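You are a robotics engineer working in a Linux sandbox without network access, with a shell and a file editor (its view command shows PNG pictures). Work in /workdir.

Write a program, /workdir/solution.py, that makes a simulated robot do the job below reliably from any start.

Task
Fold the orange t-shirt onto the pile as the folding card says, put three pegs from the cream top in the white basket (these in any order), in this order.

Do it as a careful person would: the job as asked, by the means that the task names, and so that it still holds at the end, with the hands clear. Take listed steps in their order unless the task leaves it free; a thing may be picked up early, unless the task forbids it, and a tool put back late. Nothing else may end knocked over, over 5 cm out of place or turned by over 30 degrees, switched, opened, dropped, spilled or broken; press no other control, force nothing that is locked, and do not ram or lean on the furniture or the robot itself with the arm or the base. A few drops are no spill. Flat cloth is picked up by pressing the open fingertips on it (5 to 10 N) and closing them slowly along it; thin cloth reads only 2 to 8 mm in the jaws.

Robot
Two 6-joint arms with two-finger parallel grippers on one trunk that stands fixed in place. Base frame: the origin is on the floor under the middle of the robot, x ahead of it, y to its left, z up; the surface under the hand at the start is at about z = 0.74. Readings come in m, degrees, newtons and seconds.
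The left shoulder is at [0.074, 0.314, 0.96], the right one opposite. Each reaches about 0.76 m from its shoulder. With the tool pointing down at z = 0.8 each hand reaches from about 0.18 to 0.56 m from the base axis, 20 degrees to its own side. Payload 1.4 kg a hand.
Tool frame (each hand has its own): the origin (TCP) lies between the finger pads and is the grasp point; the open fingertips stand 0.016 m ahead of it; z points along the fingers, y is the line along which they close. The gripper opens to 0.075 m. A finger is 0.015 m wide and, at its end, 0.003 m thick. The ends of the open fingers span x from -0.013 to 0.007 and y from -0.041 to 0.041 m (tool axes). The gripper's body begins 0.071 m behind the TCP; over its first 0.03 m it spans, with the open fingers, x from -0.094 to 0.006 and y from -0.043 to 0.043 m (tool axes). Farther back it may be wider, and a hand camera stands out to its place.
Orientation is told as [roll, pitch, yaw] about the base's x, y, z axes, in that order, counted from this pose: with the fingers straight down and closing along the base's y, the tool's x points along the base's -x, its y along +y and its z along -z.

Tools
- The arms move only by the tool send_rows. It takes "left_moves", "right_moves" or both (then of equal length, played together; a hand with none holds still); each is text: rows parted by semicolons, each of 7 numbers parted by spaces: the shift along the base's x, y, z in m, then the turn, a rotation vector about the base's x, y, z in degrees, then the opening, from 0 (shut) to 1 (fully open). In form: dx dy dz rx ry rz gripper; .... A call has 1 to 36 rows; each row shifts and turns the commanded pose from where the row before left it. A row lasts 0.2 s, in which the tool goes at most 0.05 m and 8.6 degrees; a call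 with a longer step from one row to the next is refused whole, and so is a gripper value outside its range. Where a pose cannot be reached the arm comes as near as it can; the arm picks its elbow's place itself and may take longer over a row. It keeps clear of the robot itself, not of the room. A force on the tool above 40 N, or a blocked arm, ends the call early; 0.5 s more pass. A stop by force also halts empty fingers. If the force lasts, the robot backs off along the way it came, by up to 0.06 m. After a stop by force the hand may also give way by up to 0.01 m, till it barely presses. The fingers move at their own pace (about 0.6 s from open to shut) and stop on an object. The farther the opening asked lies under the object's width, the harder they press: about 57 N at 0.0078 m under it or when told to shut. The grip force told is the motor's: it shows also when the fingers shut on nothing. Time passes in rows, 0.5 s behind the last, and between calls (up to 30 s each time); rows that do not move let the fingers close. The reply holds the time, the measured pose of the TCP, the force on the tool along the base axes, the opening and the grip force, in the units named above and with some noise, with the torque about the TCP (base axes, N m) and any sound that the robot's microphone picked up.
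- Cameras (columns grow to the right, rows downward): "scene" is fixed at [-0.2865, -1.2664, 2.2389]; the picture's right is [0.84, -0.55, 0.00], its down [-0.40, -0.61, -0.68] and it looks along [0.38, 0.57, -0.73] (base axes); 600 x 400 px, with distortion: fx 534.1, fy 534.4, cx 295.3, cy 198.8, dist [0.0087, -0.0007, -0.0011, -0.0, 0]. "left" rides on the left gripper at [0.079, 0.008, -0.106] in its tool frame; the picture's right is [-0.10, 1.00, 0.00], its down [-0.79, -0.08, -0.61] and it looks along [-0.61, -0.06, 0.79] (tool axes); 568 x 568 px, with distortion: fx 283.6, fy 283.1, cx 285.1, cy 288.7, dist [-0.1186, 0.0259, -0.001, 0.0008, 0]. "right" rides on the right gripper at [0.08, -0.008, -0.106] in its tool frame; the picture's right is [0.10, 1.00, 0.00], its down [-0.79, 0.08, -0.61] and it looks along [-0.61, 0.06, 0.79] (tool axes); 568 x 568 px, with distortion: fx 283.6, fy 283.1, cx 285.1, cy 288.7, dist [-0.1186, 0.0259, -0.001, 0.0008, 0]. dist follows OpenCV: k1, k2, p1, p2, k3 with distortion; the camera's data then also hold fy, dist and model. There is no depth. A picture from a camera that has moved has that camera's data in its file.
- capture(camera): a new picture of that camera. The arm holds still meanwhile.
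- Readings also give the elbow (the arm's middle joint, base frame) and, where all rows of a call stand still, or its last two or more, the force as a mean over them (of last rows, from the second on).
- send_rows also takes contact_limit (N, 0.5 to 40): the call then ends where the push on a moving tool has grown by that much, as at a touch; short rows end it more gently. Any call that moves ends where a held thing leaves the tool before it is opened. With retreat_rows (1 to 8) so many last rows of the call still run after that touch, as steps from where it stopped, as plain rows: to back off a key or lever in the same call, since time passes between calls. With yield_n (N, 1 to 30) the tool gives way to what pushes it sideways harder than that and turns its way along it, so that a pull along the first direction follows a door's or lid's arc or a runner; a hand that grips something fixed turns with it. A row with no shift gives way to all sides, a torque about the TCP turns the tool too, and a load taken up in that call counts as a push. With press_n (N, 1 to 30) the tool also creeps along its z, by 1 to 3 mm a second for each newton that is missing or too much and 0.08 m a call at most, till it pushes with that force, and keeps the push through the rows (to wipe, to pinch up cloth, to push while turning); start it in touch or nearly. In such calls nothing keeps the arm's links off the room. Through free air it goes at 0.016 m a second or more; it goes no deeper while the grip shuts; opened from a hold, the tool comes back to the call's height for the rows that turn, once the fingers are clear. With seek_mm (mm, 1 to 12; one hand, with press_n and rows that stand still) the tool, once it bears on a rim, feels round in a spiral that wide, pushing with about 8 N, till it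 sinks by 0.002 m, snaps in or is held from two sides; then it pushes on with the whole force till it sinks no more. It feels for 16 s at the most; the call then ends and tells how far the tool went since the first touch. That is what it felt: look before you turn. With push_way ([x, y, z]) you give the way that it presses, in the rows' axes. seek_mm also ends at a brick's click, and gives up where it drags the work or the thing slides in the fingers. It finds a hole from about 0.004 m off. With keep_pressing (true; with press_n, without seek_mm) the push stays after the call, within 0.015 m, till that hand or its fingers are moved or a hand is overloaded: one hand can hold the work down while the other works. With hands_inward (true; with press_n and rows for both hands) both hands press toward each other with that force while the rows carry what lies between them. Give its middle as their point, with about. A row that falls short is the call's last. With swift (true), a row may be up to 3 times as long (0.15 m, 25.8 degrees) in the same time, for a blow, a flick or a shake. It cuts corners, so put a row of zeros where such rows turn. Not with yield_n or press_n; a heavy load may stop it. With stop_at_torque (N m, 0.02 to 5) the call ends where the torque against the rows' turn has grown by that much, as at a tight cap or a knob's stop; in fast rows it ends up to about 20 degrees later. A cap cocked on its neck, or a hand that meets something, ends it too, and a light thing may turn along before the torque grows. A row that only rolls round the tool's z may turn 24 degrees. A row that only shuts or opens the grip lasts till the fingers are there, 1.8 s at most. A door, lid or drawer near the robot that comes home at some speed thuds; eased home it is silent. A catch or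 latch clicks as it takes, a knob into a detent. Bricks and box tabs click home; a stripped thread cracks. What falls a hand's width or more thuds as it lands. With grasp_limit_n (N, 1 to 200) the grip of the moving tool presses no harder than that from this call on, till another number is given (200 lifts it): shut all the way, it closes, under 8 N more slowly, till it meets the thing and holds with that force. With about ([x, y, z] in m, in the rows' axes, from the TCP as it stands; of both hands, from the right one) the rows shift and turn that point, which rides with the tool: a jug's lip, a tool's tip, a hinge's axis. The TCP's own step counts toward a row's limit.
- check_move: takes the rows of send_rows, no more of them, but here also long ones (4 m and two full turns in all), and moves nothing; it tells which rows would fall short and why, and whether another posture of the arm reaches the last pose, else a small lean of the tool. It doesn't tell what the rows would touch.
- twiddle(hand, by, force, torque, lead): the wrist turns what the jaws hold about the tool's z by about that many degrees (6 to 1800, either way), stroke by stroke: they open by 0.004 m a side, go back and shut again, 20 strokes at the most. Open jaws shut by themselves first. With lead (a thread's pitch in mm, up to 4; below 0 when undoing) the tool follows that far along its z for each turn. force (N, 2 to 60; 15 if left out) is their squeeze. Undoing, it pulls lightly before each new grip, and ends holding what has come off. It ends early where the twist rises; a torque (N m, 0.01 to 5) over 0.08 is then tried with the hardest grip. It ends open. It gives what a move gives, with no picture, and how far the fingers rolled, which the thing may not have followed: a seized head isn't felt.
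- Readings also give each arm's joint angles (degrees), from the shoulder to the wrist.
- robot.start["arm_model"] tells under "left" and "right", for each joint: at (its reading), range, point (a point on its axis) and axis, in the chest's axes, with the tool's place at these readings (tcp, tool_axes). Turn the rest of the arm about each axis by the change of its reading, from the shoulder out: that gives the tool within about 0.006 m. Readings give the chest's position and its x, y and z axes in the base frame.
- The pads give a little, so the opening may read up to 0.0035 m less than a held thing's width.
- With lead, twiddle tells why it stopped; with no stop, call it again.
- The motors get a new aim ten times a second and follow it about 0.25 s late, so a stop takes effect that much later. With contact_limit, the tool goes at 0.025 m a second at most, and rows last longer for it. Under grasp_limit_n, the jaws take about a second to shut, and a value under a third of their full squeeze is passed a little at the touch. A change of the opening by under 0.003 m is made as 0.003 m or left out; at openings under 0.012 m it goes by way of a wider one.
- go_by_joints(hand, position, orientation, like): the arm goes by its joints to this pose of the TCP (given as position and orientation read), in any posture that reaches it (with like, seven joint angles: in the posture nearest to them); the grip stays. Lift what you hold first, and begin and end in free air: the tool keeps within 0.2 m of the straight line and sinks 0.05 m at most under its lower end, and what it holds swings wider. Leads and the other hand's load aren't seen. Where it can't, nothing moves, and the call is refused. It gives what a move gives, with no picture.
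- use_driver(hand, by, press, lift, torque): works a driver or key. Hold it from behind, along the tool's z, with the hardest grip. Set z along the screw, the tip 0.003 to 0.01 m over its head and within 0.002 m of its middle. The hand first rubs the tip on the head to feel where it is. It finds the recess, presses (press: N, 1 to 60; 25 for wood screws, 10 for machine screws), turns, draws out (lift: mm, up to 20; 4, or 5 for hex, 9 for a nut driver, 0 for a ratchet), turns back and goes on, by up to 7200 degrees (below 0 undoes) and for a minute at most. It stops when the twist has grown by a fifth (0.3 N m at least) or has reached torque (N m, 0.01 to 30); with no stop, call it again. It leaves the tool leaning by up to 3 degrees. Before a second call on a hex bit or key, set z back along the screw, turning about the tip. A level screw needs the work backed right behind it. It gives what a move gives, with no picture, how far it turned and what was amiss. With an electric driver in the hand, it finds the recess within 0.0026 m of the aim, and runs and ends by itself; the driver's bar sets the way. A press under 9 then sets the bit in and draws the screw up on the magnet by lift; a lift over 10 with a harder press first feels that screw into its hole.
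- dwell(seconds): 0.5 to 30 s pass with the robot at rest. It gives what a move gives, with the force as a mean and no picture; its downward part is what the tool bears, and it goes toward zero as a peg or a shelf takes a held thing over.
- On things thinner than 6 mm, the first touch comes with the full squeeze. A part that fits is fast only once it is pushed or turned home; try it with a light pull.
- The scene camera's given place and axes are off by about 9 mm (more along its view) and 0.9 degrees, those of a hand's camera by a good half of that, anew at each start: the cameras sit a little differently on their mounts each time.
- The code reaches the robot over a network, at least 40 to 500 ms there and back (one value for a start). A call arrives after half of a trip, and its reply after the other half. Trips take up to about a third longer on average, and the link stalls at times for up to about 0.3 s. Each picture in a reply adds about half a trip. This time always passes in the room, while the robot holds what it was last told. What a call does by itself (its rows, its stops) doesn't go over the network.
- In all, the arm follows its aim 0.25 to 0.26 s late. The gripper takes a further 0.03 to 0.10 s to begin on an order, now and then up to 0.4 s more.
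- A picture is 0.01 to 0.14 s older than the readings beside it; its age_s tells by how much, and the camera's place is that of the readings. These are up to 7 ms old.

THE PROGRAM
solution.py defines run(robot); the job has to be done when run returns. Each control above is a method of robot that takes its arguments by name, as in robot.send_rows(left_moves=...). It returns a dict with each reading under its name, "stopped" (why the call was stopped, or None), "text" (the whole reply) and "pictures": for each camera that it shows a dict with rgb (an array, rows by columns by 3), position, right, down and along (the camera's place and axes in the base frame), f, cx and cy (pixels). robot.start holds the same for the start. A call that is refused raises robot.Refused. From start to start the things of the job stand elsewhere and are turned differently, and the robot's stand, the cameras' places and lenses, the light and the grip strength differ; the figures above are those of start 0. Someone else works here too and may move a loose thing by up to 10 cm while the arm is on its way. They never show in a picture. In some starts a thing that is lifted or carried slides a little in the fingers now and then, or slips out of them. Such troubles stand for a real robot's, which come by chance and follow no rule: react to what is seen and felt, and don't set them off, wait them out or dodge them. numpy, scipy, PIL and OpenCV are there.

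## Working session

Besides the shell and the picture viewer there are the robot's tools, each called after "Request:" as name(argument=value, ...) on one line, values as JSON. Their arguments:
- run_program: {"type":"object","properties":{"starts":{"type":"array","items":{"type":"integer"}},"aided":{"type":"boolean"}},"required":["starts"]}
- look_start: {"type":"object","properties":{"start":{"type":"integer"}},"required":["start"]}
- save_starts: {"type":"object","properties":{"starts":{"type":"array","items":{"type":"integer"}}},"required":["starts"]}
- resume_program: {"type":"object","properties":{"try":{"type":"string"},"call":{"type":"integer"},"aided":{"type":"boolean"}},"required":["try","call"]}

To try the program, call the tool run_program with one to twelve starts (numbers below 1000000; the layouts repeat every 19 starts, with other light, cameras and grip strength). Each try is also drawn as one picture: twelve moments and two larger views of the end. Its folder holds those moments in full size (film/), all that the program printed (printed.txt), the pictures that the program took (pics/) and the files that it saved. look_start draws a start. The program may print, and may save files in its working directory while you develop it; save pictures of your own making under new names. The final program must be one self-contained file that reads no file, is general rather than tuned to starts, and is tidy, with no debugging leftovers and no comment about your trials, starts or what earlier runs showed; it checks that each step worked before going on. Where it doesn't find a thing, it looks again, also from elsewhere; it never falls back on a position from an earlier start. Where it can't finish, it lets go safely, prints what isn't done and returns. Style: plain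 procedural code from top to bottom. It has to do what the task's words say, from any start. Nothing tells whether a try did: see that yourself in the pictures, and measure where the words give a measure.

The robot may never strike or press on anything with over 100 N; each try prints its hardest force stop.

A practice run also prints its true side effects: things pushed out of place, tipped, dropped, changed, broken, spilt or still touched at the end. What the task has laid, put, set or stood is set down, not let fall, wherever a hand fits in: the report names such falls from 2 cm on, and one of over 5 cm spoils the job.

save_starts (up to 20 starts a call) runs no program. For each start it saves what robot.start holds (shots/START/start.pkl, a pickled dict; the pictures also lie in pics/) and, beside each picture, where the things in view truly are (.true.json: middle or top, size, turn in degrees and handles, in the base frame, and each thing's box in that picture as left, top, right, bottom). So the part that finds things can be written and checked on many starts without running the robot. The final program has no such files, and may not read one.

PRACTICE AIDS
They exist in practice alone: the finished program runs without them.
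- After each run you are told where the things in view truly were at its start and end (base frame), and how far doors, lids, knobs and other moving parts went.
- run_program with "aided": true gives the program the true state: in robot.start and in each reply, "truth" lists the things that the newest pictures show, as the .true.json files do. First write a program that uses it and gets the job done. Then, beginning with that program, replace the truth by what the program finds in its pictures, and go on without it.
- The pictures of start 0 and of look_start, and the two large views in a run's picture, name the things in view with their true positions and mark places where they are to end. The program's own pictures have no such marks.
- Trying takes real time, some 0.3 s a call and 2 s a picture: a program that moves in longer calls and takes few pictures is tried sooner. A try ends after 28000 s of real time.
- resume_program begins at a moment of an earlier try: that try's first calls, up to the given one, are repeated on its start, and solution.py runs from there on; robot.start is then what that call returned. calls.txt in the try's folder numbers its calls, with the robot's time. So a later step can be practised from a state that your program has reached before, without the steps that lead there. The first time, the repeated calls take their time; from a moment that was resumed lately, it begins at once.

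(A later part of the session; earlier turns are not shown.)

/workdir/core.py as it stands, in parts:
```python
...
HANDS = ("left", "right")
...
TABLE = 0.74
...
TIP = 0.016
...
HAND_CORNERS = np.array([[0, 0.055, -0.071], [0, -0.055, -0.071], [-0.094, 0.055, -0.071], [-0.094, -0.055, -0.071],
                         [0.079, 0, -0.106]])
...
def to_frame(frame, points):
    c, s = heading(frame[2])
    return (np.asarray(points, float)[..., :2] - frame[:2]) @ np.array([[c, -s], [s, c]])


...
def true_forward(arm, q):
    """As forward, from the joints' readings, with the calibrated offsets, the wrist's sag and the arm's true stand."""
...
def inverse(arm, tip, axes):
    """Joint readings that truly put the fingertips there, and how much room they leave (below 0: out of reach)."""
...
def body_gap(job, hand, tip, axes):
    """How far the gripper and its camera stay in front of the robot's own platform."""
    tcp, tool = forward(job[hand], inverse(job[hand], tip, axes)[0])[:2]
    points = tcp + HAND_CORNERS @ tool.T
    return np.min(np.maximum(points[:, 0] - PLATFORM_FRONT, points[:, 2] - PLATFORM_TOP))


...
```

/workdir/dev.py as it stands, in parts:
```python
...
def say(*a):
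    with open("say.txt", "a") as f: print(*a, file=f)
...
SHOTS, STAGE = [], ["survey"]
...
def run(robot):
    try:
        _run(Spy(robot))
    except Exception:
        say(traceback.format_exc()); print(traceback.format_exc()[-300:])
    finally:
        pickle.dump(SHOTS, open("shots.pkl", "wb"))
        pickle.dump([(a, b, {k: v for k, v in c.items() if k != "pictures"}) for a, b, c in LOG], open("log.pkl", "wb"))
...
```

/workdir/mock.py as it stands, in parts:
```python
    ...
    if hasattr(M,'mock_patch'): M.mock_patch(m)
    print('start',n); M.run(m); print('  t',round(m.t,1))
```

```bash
        carry(job, {hand: [within_reach(job, hand, at(to_world(frame, spot), z), tool_axes(yaw + frame[2]), 0.9) + (0.0,) for frame, z in part]})
        say("towed", *miss(job, [hand]))
        snap(job, "tow", "right")
        if part is not ending:
            trim(job, [hand], 0.7 * (part[-1] is way[-1]))
    tip, axes = job[hand]["goal"]
    carry(job, {hand: [within_reach(job, hand, tip + at(d * onward, z), axes) + (grip,) for d, z, grip in VAR["release"]]})
E
cat > consts.py <<'E'

SHOULDERS = 0.4312
MIDDLE = np.array([0.22, 0.0])
HALF_WIDTH = 0.092
STRIP = np.array([[0.0, 0.092], [0.421, 0.092], [0.4312, 0.066], [0.4423, 0.0527], [0.4308, 0.032], [0.4266, 0.0],
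                  [0.4308, -0.032], [0.4423, -0.0527], [0.4312, -0.066], [0.421, -0.092], [0.0, -0.092]])
PACKET = np.array([[0, 0.094], [0.22, 0.094], [0.22, -0.094], [0, -0.094]])
PACKET_MIDDLE = np.array([0.10, 0.0])
PILE = np.array([[-0.1145, 0.0945], [0.1145, 0.0945], [0.1145, -0.0945], [-0.1145, -0.0945]])
PILE_TOP = TABLE + 0.042
STRIP_HEIGHTS = (TABLE + 0.004, TABLE + 0.006)
PACKET_HEIGHTS = (TABLE + 0.007, TABLE + 0.016)
PILE_HEIGHTS = (TABLE + 0.010, TABLE + 0.032)
PINCH = 0.036
PINCH_FORCE = 8.0
SLIDE_FORCE = 4.5
SHOULDER_GRIP = np.array([0.014, 0.068])
TRAIL = 0.093
VAR = {}
E
cat > exp.py <<'E'


BACK = ((0.0, 0.05), (-0.01, 0.035), (-0.018, 0.02), (-0.015, 0.014), (-0.005, 0.010), (0.002, 0.008))
TAUT = ((-0.024, 0.05), (-0.018, 0.038), (-0.011, 0.026), (-0.005, 0.016), (0.0, 0.010))
RELEASE = ((0, 0.002, 0.2), (0.002, 0.004, 0.4), (0.004, 0.006, 0.55), (0.008, 0.008, 0.55), (0.014, 0.02, 0.55), (0.016, 0.06, 0.55))
BASE = dict(close="rows", h=0.2, pull=0.115, power=2.0, open=0.04, roll=0.15, least=0.0045, lift=0.05, ending=BACK, release=RELEASE)
VARIANTS = {
    38: dict(), 60: dict(close="limit", ending=TAUT), 36: dict(power=1.3, ending=TAUT, roll=0.1), 27: dict(close="limit", power=3.0, roll=0.22),
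    33: dict(ending=TAUT), 40: dict(close="limit", power=1.5)}


def run(robot):
    job = begin(robot)
    VAR.update(BASE, **VARIANTS.get(start_number(), {}))
    say("variant", VAR)
    shirt, views = survey(job)
    job["first"], job["edge"] = shirt.copy(), to_world(shirt, OUTLINE)[:, 0].min() - 0.02
    job["true0"] = truth_frame(truth("orange t-shirt"))
    stage("around")
    views = look_around(job) + job["opening views"]
    for view in job["opening views"]:
        place_camera(job, view)
    stage("opening"); keep(*job["opening views"])
    pile, seen = find_orange(views, PILE, np.radians(np.arange(-45, 46, 5)), TABLE + 0.025, to_world(shirt, OUTLINE))
    pile = track(views, pile, PILE, heights=PILE_HEIGHTS)[0]
    say("ROUGH PILE", pile, seen, (pile - true_pile(job)) * 1000)
    job["things"] = [(pile, PILE[1])] + true_things(job)
    mark(job, "survey", shirt=shirt)
    overview(job, to_world(shirt, MIDDLE))
    strip = turn_strip(job, fold_sides(job, shirt))
    mark(job, "turned", shirt=strip)
    packet = half_fold(job, strip)
    stage("packet")
    packet, _ = measure_packet(job, packet)
    mark(job, "half", shirt=packet)
    packet = line_up(job, packet, np.r_[to_world(pile, [-0.113, 0]), pile[2]])
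    stage("staged")
    packet, right_edge = measure_packet(job, packet)
    mark(job, "staged", shirt=packet)
    stage("pile")
    pile = measure_pile(job, pile)
    move(job, (FAST, {"left": (np.array([0.3, 0.3, 0.96]), tool_axes(0.0), 1.0)}))
    tow(job, packet, right_edge, np.r_[to_world(pile, [-0.113, 0]), pile[2]])
    stage("done")
    look_at(job, "right", pile[:2], pile[2])
    look_at(job, "right", pile[:2], pile[2], 0.22)
    mark(job, "done", pile=pile)
    say("PILE MOVED", (true_pile(job) - pile) * 1000)
E
python3 - <<'E'
s=open('/workdir/dev.py').read()
a=s.index('SHOTS = []'); b=s.index('def mark')
s=s[:a]+'''SHOTS, STAGE = [], ["survey"]
def stage(tag): STAGE[0] = tag
def snap(job, tag, *names):
    for n in names: keep(look(job, n), tag=tag)
def keep(*views, tag=None):
    for v in views: SHOTS.append((tag or STAGE[0], {k: x for k, x in v.items() if k not in ("smooth", "edges")}))
def miss(job, hands):
    out = []
    for h in hands:
        tip, axes = true_pose(job, h)
        out += [h[0], np.round((tip - job[h]["goal"][0]) * 1000, 1), "rot", np.round(np.degrees(axes.T @ turn_vector(axes @ job[h]["goal"][1].T)), 1)]
    return out
def as_mine(job, t, turn_by=0):
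    return np.r_[to_world(job["first"], to_frame(job["true0"], np.array((t.get("centre") or t["top"])[:2]))), wrap(np.radians(t["yaw"] + turn_by) + wrap(job["first"][2] - job["true0"][2]))]
def all_truth(): return [t for _, _, r in LOG for t in r.get("truth", [])]
def true_pile(job):
    T = [t for t in all_truth() if t["name"] == "folded orange t-shirt" and "centre" in t and t["centre"][2] > 0.76]
    return as_mine(job, T[-1], 90) if T and "true0" in job else np.zeros(3)
def true_things(job):
    D = {(t["name"], tuple(np.round(t["centre"][:2], 1))): t for t in all_truth() if t["name"] in ("peg", "white basket") and "centre" in t}
    return [(as_mine(job, t), np.array(t["size"][:2]) / 2) for t in D.values()]
'''+s[b:]
s=s.replace('if k not in ("robot", "reply")','if k not in ("robot", "reply", "opening views")')
s=s[:s.index('def mock_patch')]+'''def mock_patch(m):
    global track, fold_line, find_orange
    fold_line = lambda *a, **k: np.poly1d([0.092])
    track = lambda views, frame, *a, **k: (frame, 100)
    _find = find_orange
    find_orange = lambda views, outline, *a: (m.pile, 1.0) if outline is PILE else _find(views, outline, *a)
'''
open('/workdir/dev.py','w').write(s)
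E
cat > build.sh <<'E'
cat core.py consts.py cloth.py fold.py half.py xfer.py ${1:-exp.py} dev.py > solution.py
E
sh build.sh; python3 - <<'E'
import glob,json
from lay import things
for n in range(19):
    T=things(n); print(n,[ (t['name'][:8],t['centre'][:2],t['yaw']) for t in T if t['name'] in('white basket','folding card') or ('folded' in t['name'] and t['centre'][2]>.76)], sum(t['name']=='peg' for t in T))
E
```

```text
0 [('folded o', [0.397, -0.503], -92.0), ('white ba', [0.424, 0.294], -95.0)] 3
1 [] 3
2 [] 3
3 [('folded o', [0.376, -0.388], -80.0), ('white ba', [0.445, 0.425], -81.0)] 3
4 [('white ba', [0.664, 0.392], -13.0), ('folded o', [0.399, -0.384], -90.0)] 3
5 [] 3
6 [('folded o', [0.466, -0.457], -110.0), ('white ba', [0.54, 0.329], -117.0)] 3
7 [('folded o', [0.556, -0.583], -80.0), ('white ba', [0.552, 0.199], -75.0)] 3
8 [('folded o', [0.38, -0.346], -76.0), ('white ba', [0.421, 0.401], -86.0), ('folding ', [0.7, -0.368], -91.0)] 3
9 [('folded o', [0.431, -0.646], -95.0)] 3
10 [('folded o', [0.466, -0.611], -64.0)] 3
11 [('folded o', [0.473, -0.306], -101.0), ('folding ', [0.753, -0.358], -90.0), ('white ba', [0.514, 0.453], -89.0)] 3
12 [('folded o', [0.495, -0.55], -92.0)] 3
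13 [('folded o', [0.474, -0.547], -93.0), ('white ba', [0.479, 0.278], -71.0)] 3
14 [('folded o', [0.555, -0.605], -76.0), ('white ba', [0.573, 0.258], -124.0)] 3
15 [('white ba', [0.447, 0.218], -84.0), ('folded o', [0.451, -0.631], -80.0)] 3
16 [('folded o', [0.482, -0.506], -112.0), ('white ba', [0.48, 0.338], -93.0)] 3
17 [('folded o', [0.499, -0.527], -104.0), ('white ba', [0.5, 0.258], -73.0)] 3
18 [('white ba', [0.458, 0.337], -64.0), ('folded o', [0.453, -0.576], -89.0)] 3
```

```bash
cd /workdir && python3 - <<'E'
s=open('mock.py').read()
s=s.replace("        s.q={h:","""        P=[t for t in s.things if 'folded' in t['name'] and t['centre'][2]>.76]
        if not P:
            x,y,a={1:(.443,-.593,-16),2:(.45,-.68,0),5:(.45,-.62,0)}[n%19]; P=[dict(name='folded orange t-shirt',centre=[x,y,.771],size=[.189,.229,.021],yaw=a-90)]; s.things+=P
        s.pile=np.r_[P[0]['centre'][:2],np.radians(P[0]['yaw']+90)]
        s.q={h:""")
s=s.replace("    print('start',n); M.run(m); print('  t',round(m.t,1))","""    worst={}
    def note(k,v):
        k=(M.STAGE[0],k); worst[k]=min(worst.get(k,9),v)
    def bones(arm,tip,axes):
        tcp,tool,P,D=true_forward(arm,inverse(arm,tip,axes)[0]); chain=[P[2],P[3],tcp-0.166*tool[:,2],tcp-0.08*tool[:,2]]
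        return np.vstack([np.linspace(a,b,6) for a,b in zip(chain,chain[1:])]+[tcp+tool@[0.06,0,-0.106],tcp+tool@[-0.06,0,-0.09]])
    BODY=np.vstack([HAND_CORNERS,[[0.1,0,-0.09],[0.079,0.025,-0.09],[0.079,-0.025,-0.09]]])
    def spy(job,paths,_play=M.play,**k):
        for i in range(len(next(iter(paths.values())))):
            P={h:paths[h][i][:2] if h in paths else job[h]['goal'] for h in HANDS}
            a,b=(bones(job[h],*P[h]) for h in HANDS); note('arms',np.linalg.norm(a[:,None]-b,axis=-1).min()-0.135)
            for h in paths:
                pts=P[h][0]+(BODY-[0,0,TIP])@P[h][1].T; note('table',pts[:,2].min()-TABLE-.01); note('room',inverse(job[h],*P[h])[1]-0.02); note('body',body_gap(job,h,*P[h])+.013)
                for t in m.things:
                    if t['name'] in('white basket','folding card','folded orange t-shirt'):
                        g=np.c_[np.abs(to_frame(np.r_[t['centre'][:2],np.radians(t['yaw'])],pts))-np.array(t['size'][:2])/2,pts[:,2]-t['centre'][2]-t['size'][2]/2]
                        note(t['name'][:8],g.max(1).min())
        return _play(job,paths,**k)
    M.play=spy
    import time; t0=time.time(); M.run(m); print('start',n,'t',round(m.t,1),'cpu',round(time.time()-t0),{f'{a}.{b}':round(v*1000) for (a,b),v in worst.items() if v<0.012})
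    os.system("grep -hE '^(far flap|folding place|lining|Trouble|.*Error)' say.txt | cut -c1-170")""")
open('mock.py','w').write(s)
E
(python3 mock.py 0 1 2 3 4 5 6 7 8 9 > /tmp/m1.txt 2>&1 &  python3 mock.py 10 11 12 13 14 15 16 17 18 > /tmp/m2.txt 2>&1; wait); cat /tmp/m1.txt /tmp/m2.txt
```

```text
far flap place 0.024 [-0.1392  0.04  ] 90.00000000000001
folding place 0.16 [ 0.236  -0.0585  0.    ] [0.138 0.   ]
lining up 0.11358315797593393 [ 0.3001 -0.0393 -0.0349] [-62.0774  19.1718 -34.9066] bend 0.0 distance 0.46
far flap place 0.07707405757750412 [-0.1353  0.12  ] 90.00000000000001
folding place 0.277 [ 0.2463  0.0768 -0.15  ] [0.1458 0.12  ]
lining up 0.23191618506096034 [ 0.4396  0.0187 -0.0793] [ 68.4751 -39.1852  70.7473] bend 0.19999999999999973 distance 0.5900333166706343
far flap place 0.3043908711053811 [-0.0683  0.14  ] 110.62648062470964
folding place 0.24500000000000005 [ 0.2463 -0.1734  0.15  ] [0.0784 0.    ]
lining up 0.12650498097236781 [ 0.337 -0.13  -0.   ] [ -34.1019   24.5036 -150.    ] bend 0.0 distance 0.5499999999999998
far flap place 0.0 [-0.1381  0.    ] 270.0
folding place 0.12000000000000001 [ 0.236  0.028 -0.   ] [0.138 0.   ]
lining up 0.324370672057157 [0.2101 0.029  0.0745] [-152.1357    0.9256   74.5329] bend -0.10000000000000009 distance 0.43999583385413565
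far flap place 0.0 [-0.1392  0.    ] 89.99999999999999
folding place 0.39399999999999996 [ 0.2567  0.1061 -0.3   ] [0.1489 0.04  ]
lining up 0.20838466856880072 [ 0.3547  0.0707 -0.3   ] [-22.5594   1.9563   0.    ] bend -0.2999999999999998 distance 0.4598876264947198
far flap place 0.0 [-0.1366  0.    ] 270.0
folding place 0.256 [ 0.236  -0.0566  0.    ] [0.138 0.16 ]
lining up 0.04280950884890526 [ 0.337 -0.07  -0.   ] [-25.2    -13.3967  -0.    ] bend 0.0 distance 0.5499999999999998
far flap place 0.0 [-0.1646  0.    ] 270.0
folding place 0.44851986617461 [ 0.2788 -0.1352  0.3   ] [ 0.1474 -0.    ]
lining up 0.4068877647848258 [ 0.4133 -0.0621  0.0509] [  14.0034   35.8144 -249.0659] bend 0.3999999999999999 distance 0.3602661338409877
far flap place 0.0 [-0.1879  0.    ] 270.0
folding place 0.48851986617461013 [ 0.3016 -0.222   0.3   ] [ 0.1474 -0.    ]
lining up 0.13717523316611369 [ 0.37   -0.1792  0.1745] [ -52.1343    5.589  -125.4671] bend 0.0 distance 0.42999999999999994
far flap place 0.0 [-0.1381  0.    ] 270.0
folding place 0.12000000000000002 [ 0.236   0.0279 -0.    ] [0.138 0.   ]
lining up 0.3774395163590039 [0.2099 0.0423 0.0443] [-152.2537   14.3948   44.3461] bend -0.20000000000000018 distance 0.41996668332936565
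far flap place 0.0 [-0.136  0.   ] 270.0
folding place 0.30100000000000005 [ 0.2463 -0.1314  0.15  ] [0.1458 0.16  ]
lining up 0.12469967752110435 [ 0.3664 -0.0882 -0.0873] [  -4.7363   24.2959 -237.2665] bend 0.0 distance 0.5499999999999998
         ~~~~~^^^^^^^^^^^^^^^^^^^^^^^^^^^^^^^^^^^^^^^^^^^^^^^^^^^^^^^^^^^^^^^^^^^^^^^^^^^^^^^^^^^^^^^^^^^^^^^^^^^^^^^^^^^^^^^^^^^^^^^
  File "/workdir/solution.py", line 608, in pinch
    raise Trouble("the fingers do not get hold of the cloth")
sol.Trouble: the fingers do not get hold of the cloth

start 0 t 136.2 cpu 11 {'turned.arms': -15, 'packet.arms': -27, 'staged.arms': -22}
         ~~~~~^^^^^^^^^^^^^^^^^^^^^^^^^^^^^^^^^^^^^^^^^^^^^^^^^^^^^^^^^^^^^^^^^^^^^^^^^^^^^^^^^^^^^^^^^^^^^^^^^^^^^^^^^^^^^^^^^^^^^^^
  File "/workdir/solution.py", line 608, in pinch
    raise Trouble("the fingers do not get hold of the cloth")
sol.Trouble: the fingers do not get hold of the cloth

start 1 t 140.7 cpu 12 {'near.body': 11, 'turned.arms': -15, 'packet.arms': -29, 'staged.arms': -15}
         ~~~~~^^^^^^^^^^^^^^^^^^^^^^^^^^^^^^^^^^^^^^^^^^^^^^^^^^^^^^^^^^^^^^^^^^^^^^^^^^^^^^^^^^^^^^^^^^^^^^^^^^^^^^^^^^^^^^^^^^^^^^^
  File "/workdir/solution.py", line 608, in pinch
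    raise Trouble("the fingers do not get hold of the cloth")
sol.Trouble: the fingers do not get hold of the cloth

start 2 t 136.9 cpu 10 {'turned.arms': -15, 'packet.arms': -27, 'staged.arms': -20}
         ~~~~~^^^^^^^^^^^^^^^^^^^^^^^^^^^^^^^^^^^^^^^^^^^^^^^^^^^^^^^^^^^^^^^^^^^^^^^^^^^^^^^^^^^^^^^^^^^^^^^^^^^^^^^^^^^^^^^^^^^^^^^
  File "/workdir/solution.py", line 608, in pinch
    raise Trouble("the fingers do not get hold of the cloth")
sol.Trouble: the fingers do not get hold of the cloth

start 3 t 134.8 cpu 9 {'turned.arms': -15, 'packet.arms': -28, 'staged.arms': -23}
         ~~~~~^^^^^^^^^^^^^^^^^^^^^^^^^^^^^^^^^^^^^^^^^^^^^^^^^^^^^^^^^^^^^^^^^^^^^^^^^^^^^^^^^^^^^^^^^^^^^^^^^^^^^^^^^^^^^^^^^^^^^^^
  File "/workdir/solution.py", line 608, in pinch
    raise Trouble("the fingers do not get hold of the cloth")
sol.Trouble: the fingers do not get hold of the cloth

start 4 t 136.0 cpu 9 {'turned.arms': -15, 'packet.arms': -28, 'staged.arms': -23}
         ~~~~~^^^^^^^^^^^^^^^^^^^^^^^^^^^^^^^^^^^^^^^^^^^^^^^^^^^^^^^^^^^^^^^^^^^^^^^^^^^^^^^^^^^^^^^^^^^^^^^^^^^^^^^^^^^^^^^^^^^^^^^
  File "/workdir/solution.py", line 608, in pinch
    raise Trouble("the fingers do not get hold of the cloth")
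sol.Trouble: the fingers do not get hold of the cloth

start 5 t 138.1 cpu 10 {'turned.arms': -15, 'packet.arms': -28, 'staged.arms': -22}
         ~~~~~^^^^^^^^^^^^^^^^^^^^^^^^^^^^^^^^^^^^^^^^^^^^^^^^^^^^^^^^^^^^^^^^^^^^^^^^^^^^^^^^^^^^^^^^^^^^^^^^^^^^^^^^^^^^^^^^^^^^^^^
  File "/workdir/solution.py", line 608, in pinch
    raise Trouble("the fingers do not get hold of the cloth")
sol.Trouble: the fingers do not get hold of the cloth

start 6 t 138.8 cpu 11 {'turned.arms': -15, 'packet.arms': -30, 'staged.arms': -18}
         ~~~~~^^^^^^^^^^^^^^^^^^^^^^^^^^^^^^^^^^^^^^^^^^^^^^^^^^^^^^^^^^^^^^^^^^^^^^^^^^^^^^^^^^^^^^^^^^^^^^^^^^^^^^^^^^^^^^^^^^^^^^^
  File "/workdir/solution.py", line 608, in pinch
    raise Trouble("the fingers do not get hold of the cloth")
sol.Trouble: the fingers do not get hold of the cloth

start 7 t 139.2 cpu 10 {'far.white ba': 4, 'turned.arms': -15, 'packet.arms': -25, 'staged.arms': -14}
         ~~~~~^^^^^^^^^^^^^^^^^^^^^^^^^^^^^^^^^^^^^^^^^^^^^^^^^^^^^^^^^^^^^^^^^^^^^^^^^^^^^^^^^^^^^^^^^^^^^^^^^^^^^^^^^^^^^^^^^^^^^^^
  File "/workdir/solution.py", line 608, in pinch
    raise Trouble("the fingers do not get hold of the cloth")
sol.Trouble: the fingers do not get hold of the cloth

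start 8 t 134.4 cpu 8 {'turned.arms': -15, 'packet.arms': -28, 'staged.arms': -23}
         ~~~~~^^^^^^^^^^^^^^^^^^^^^^^^^^^^^^^^^^^^^^^^^^^^^^^^^^^^^^^^^^^^^^^^^^^^^^^^^^^^^^^^^^^^^^^^^^^^^^^^^^^^^^^^^^^^^^^^^^^^^^^
  File "/workdir/solution.py", line 608, in pinch
    raise Trouble("the fingers do not get hold of the cloth")
sol.Trouble: the fingers do not get hold of the cloth

start 9 t 141.1 cpu 12 {'slid.body': 10, 'turned.arms': -15, 'packet.arms': -31, 'staged.arms': -24}
far flap place 0.20696126581321508 [-0.1765  0.14  ] 89.99999999999999
folding place 0.7866867871350474 [ 0.2475 -0.0641 -0.15  ] [0.1413 0.    ]
lining up 0.43072702371961474 [ 0.2711 -0.0586 -0.1462] [-101.1429   24.3691    3.7856] bend -0.6000000000000001 distance 0.6091040413322677
far flap place 0.0 [-0.1642  0.    ] 90.0
folding place 0.4519975216668385 [ 0.279   0.1533 -0.3   ] [0.1474 0.04  ]
lining up 0.12103140335190127 [ 0.4327  0.0788 -0.192 ] [ 33.118  -37.2801 108.0138] bend 0.0 distance 0.37
far flap place 0.06000000000000083 [-0.1745  0.1   ] 90.00000000000001
folding place 0.6675983105377966 [ 0.2551  0.1054 -0.15  ] [0.1413 0.12  ]
lining up 0.09826569759319054 [ 0.4034  0.0636 -0.0349] [ 23.5232 -22.9635 115.0934] bend 0.0 distance 0.6099999999999999
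far flap place 0.0954417340977893 [-0.1386  0.06  ] 90.0
folding place 0.31791157311143753 [ 0.2463 -0.1637  0.15  ] [ 0.1458 -0.04  ]
lining up 0.12931004330013426 [ 0.3837 -0.1117 -0.0524] [  12.5574   33.1493 -202.3599] bend 0.0 distance 0.42999999999999994
far flap place 0.48374730318359505 [-0.1266  0.08  ] 110.62648062470964
folding place 0.8514281375596766 [ 0.2848 -0.0771 -0.15  ] [0.0738 0.    ]
lining up 0.22945452519542198 [ 0.3936 -0.0849 -0.0557] [-16.0511  11.0147  94.3461] bend -0.2999999999999998 distance 0.5498876264947198
far flap place 0.0 [-0.1366  0.    ] 270.0
folding place 0.23600000000000002 [ 0.236  -0.0545  0.    ] [0.138 0.16 ]
lining up 0.1997294359964277 [ 0.295  -0.0523 -0.0255] [-67.1592   2.1648 -25.4671] bend -0.20000000000000018 distance 0.5999666833293655
far flap place 0.0 [-0.1631  0.    ] 270.0
folding place 0.4490635708010815 [ 0.2792 -0.1836  0.3   ] [ 0.1474 -0.    ]
lining up 0.44162005578015023 [ 0.4058 -0.124   0.216 ] [  6.0762  22.3352 -83.9724] bend 0.5999999999999996 distance 0.34089595866773204
far flap place 0.19436188197732915 [-0.1829  0.04  ] 90.0
folding place 0.7333531693498616 [ 0.2475  0.0039 -0.15  ] [0.1413 0.08  ]
lining up 0.34844584799252176 [ 0.4327 -0.0416  0.0557] [ 60.4274 -26.68   205.6539] bend 0.2999999999999998 distance 0.46011237350528006
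far flap place 0.0 [-0.1397  0.    ] 270.0
folding place 0.172 [0.236  0.0026 0.    ] [0.138 0.12 ]
lining up 0.057234926597578395 [0.3299 0.0019 0.0175] [-32.3052  -0.6534  17.4533] bend 0.0 distance 0.5799999999999998
         ~~~~~^^^^^^^^^^^^^^^^^^^^^^^^^^^^^^^^^^^^^^^^^^^^^^^^^^^^^^^^^^^^^^^^^^^^^^^^^^^^^^^^^^^^^^^^^^^^^^^^^^^^^^^^^^^^^^^^^^^^^^^
  File "/workdir/solution.py", line 608, in pinch
    raise Trouble("the fingers do not get hold of the cloth")
sol.Trouble: the fingers do not get hold of the cloth

start 10 t 139.2 cpu 11 {'turned.arms': -15, 'packet.arms': -28, 'staged.arms': -23}
         ~~~~~^^^^^^^^^^^^^^^^^^^^^^^^^^^^^^^^^^^^^^^^^^^^^^^^^^^^^^^^^^^^^^^^^^^^^^^^^^^^^^^^^^^^^^^^^^^^^^^^^^^^^^^^^^^^^^^^^^^^^^^
  File "/workdir/solution.py", line 608, in pinch
    raise Trouble("the fingers do not get hold of the cloth")
sol.Trouble: the fingers do not get hold of the cloth

start 11 t 138.2 cpu 9 {'turned.arms': -15, 'packet.arms': -25, 'staged.arms': -13}
         ~~~~~^^^^^^^^^^^^^^^^^^^^^^^^^^^^^^^^^^^^^^^^^^^^^^^^^^^^^^^^^^^^^^^^^^^^^^^^^^^^^^^^^^^^^^^^^^^^^^^^^^^^^^^^^^^^^^^^^^^^^^^
  File "/workdir/solution.py", line 608, in pinch
    raise Trouble("the fingers do not get hold of the cloth")
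sol.Trouble: the fingers do not get hold of the cloth

start 12 t 141.9 cpu 8 {'turned.arms': -15, 'packet.arms': -30, 'staged.arms': -20}
         ~~~~~^^^^^^^^^^^^^^^^^^^^^^^^^^^^^^^^^^^^^^^^^^^^^^^^^^^^^^^^^^^^^^^^^^^^^^^^^^^^^^^^^^^^^^^^^^^^^^^^^^^^^^^^^^^^^^^^^^^^^^^
  File "/workdir/solution.py", line 608, in pinch
    raise Trouble("the fingers do not get hold of the cloth")
sol.Trouble: the fingers do not get hold of the cloth

start 13 t 138.9 cpu 10 {'turned.arms': -15, 'packet.arms': -29, 'staged.arms': -17}
         ~~~~~^^^^^^^^^^^^^^^^^^^^^^^^^^^^^^^^^^^^^^^^^^^^^^^^^^^^^^^^^^^^^^^^^^^^^^^^^^^^^^^^^^^^^^^^^^^^^^^^^^^^^^^^^^^^^^^^^^^^^^^
  File "/workdir/solution.py", line 608, in pinch
    raise Trouble("the fingers do not get hold of the cloth")
sol.Trouble: the fingers do not get hold of the cloth

start 14 t 134.9 cpu 10 {'slid.white ba': 0, 'turned.arms': -15, 'packet.arms': -28, 'staged.arms': -19}
         ~~~~~^^^^^^^^^^^^^^^^^^^^^^^^^^^^^^^^^^^^^^^^^^^^^^^^^^^^^^^^^^^^^^^^^^^^^^^^^^^^^^^^^^^^^^^^^^^^^^^^^^^^^^^^^^^^^^^^^^^^^^^
  File "/workdir/solution.py", line 608, in pinch
    raise Trouble("the fingers do not get hold of the cloth")
sol.Trouble: the fingers do not get hold of the cloth

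start 15 t 138.4 cpu 11 {'turned.arms': -15, 'packet.arms': -27, 'packet.white ba': 8, 'staged.arms': -22}
         ~~~~~^^^^^^^^^^^^^^^^^^^^^^^^^^^^^^^^^^^^^^^^^^^^^^^^^^^^^^^^^^^^^^^^^^^^^^^^^^^^^^^^^^^^^^^^^^^^^^^^^^^^^^^^^^^^^^^^^^^^^^^
  File "/workdir/solution.py", line 608, in pinch
    raise Trouble("the fingers do not get hold of the cloth")
sol.Trouble: the fingers do not get hold of the cloth

start 16 t 137.0 cpu 12 {'turned.arms': -15, 'packet.arms': -29, 'staged.arms': -18}
         ~~~~~^^^^^^^^^^^^^^^^^^^^^^^^^^^^^^^^^^^^^^^^^^^^^^^^^^^^^^^^^^^^^^^^^^^^^^^^^^^^^^^^^^^^^^^^^^^^^^^^^^^^^^^^^^^^^^^^^^^^^^^
  File "/workdir/solution.py", line 608, in pinch
    raise Trouble("the fingers do not get hold of the cloth")
sol.Trouble: the fingers do not get hold of the cloth

start 17 t 139.1 cpu 11 {'turned.arms': -15, 'packet.arms': -31, 'packet.white ba': 8, 'staged.arms': -16}
         ~~~~~^^^^^^^^^^^^^^^^^^^^^^^^^^^^^^^^^^^^^^^^^^^^^^^^^^^^^^^^^^^^^^^^^^^^^^^^^^^^^^^^^^^^^^^^^^^^^^^^^^^^^^^^^^^^^^^^^^^^^^^
  File "/workdir/solution.py", line 608, in pinch
    raise Trouble("the fingers do not get hold of the cloth")
sol.Trouble: the fingers do not get hold of the cloth

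start 18 t 136.8 cpu 9 {'turned.arms': -15, 'packet.arms': -27, 'packet.white ba': 8, 'staged.arms': -22}
```

```bash
cd /workdir && ls && cat build.sh && wc -l *.py
```

```text
D.pkl
build.sh
clear.py
cloth.py
consts.py
core.py
crop.py
dev.py
exp.py
fold.py
fric.py
half.py
hm.py
kin.py
lay.py
lib0.py
meas.py
mock.py
mont.py
obs.py
old
pics
row.py
runs
sheet.py
shots
solution.py
start0
stiff.py
top.py
tr.py
v
views.pkl
viz.py
xfer.py
cat core.py consts.py cloth.py fold.py half.py xfer.py ${1:-exp.py} dev.py > solution.py
    16 clear.py
   233 cloth.py
    19 consts.py
   515 core.py
    15 crop.py
    72 dev.py
    48 exp.py
   150 fold.py
    31 fric.py
    81 half.py
    41 hm.py
    32 kin.py
    35 lay.py
    50 lib0.py
    32 meas.py
    73 mock.py
    13 mont.py
    14 obs.py
    14 row.py
    28 sheet.py
  1199 solution.py
    27 stiff.py
    16 top.py
    10 tr.py
    56 viz.py
    81 xfer.py
  2901 total
```

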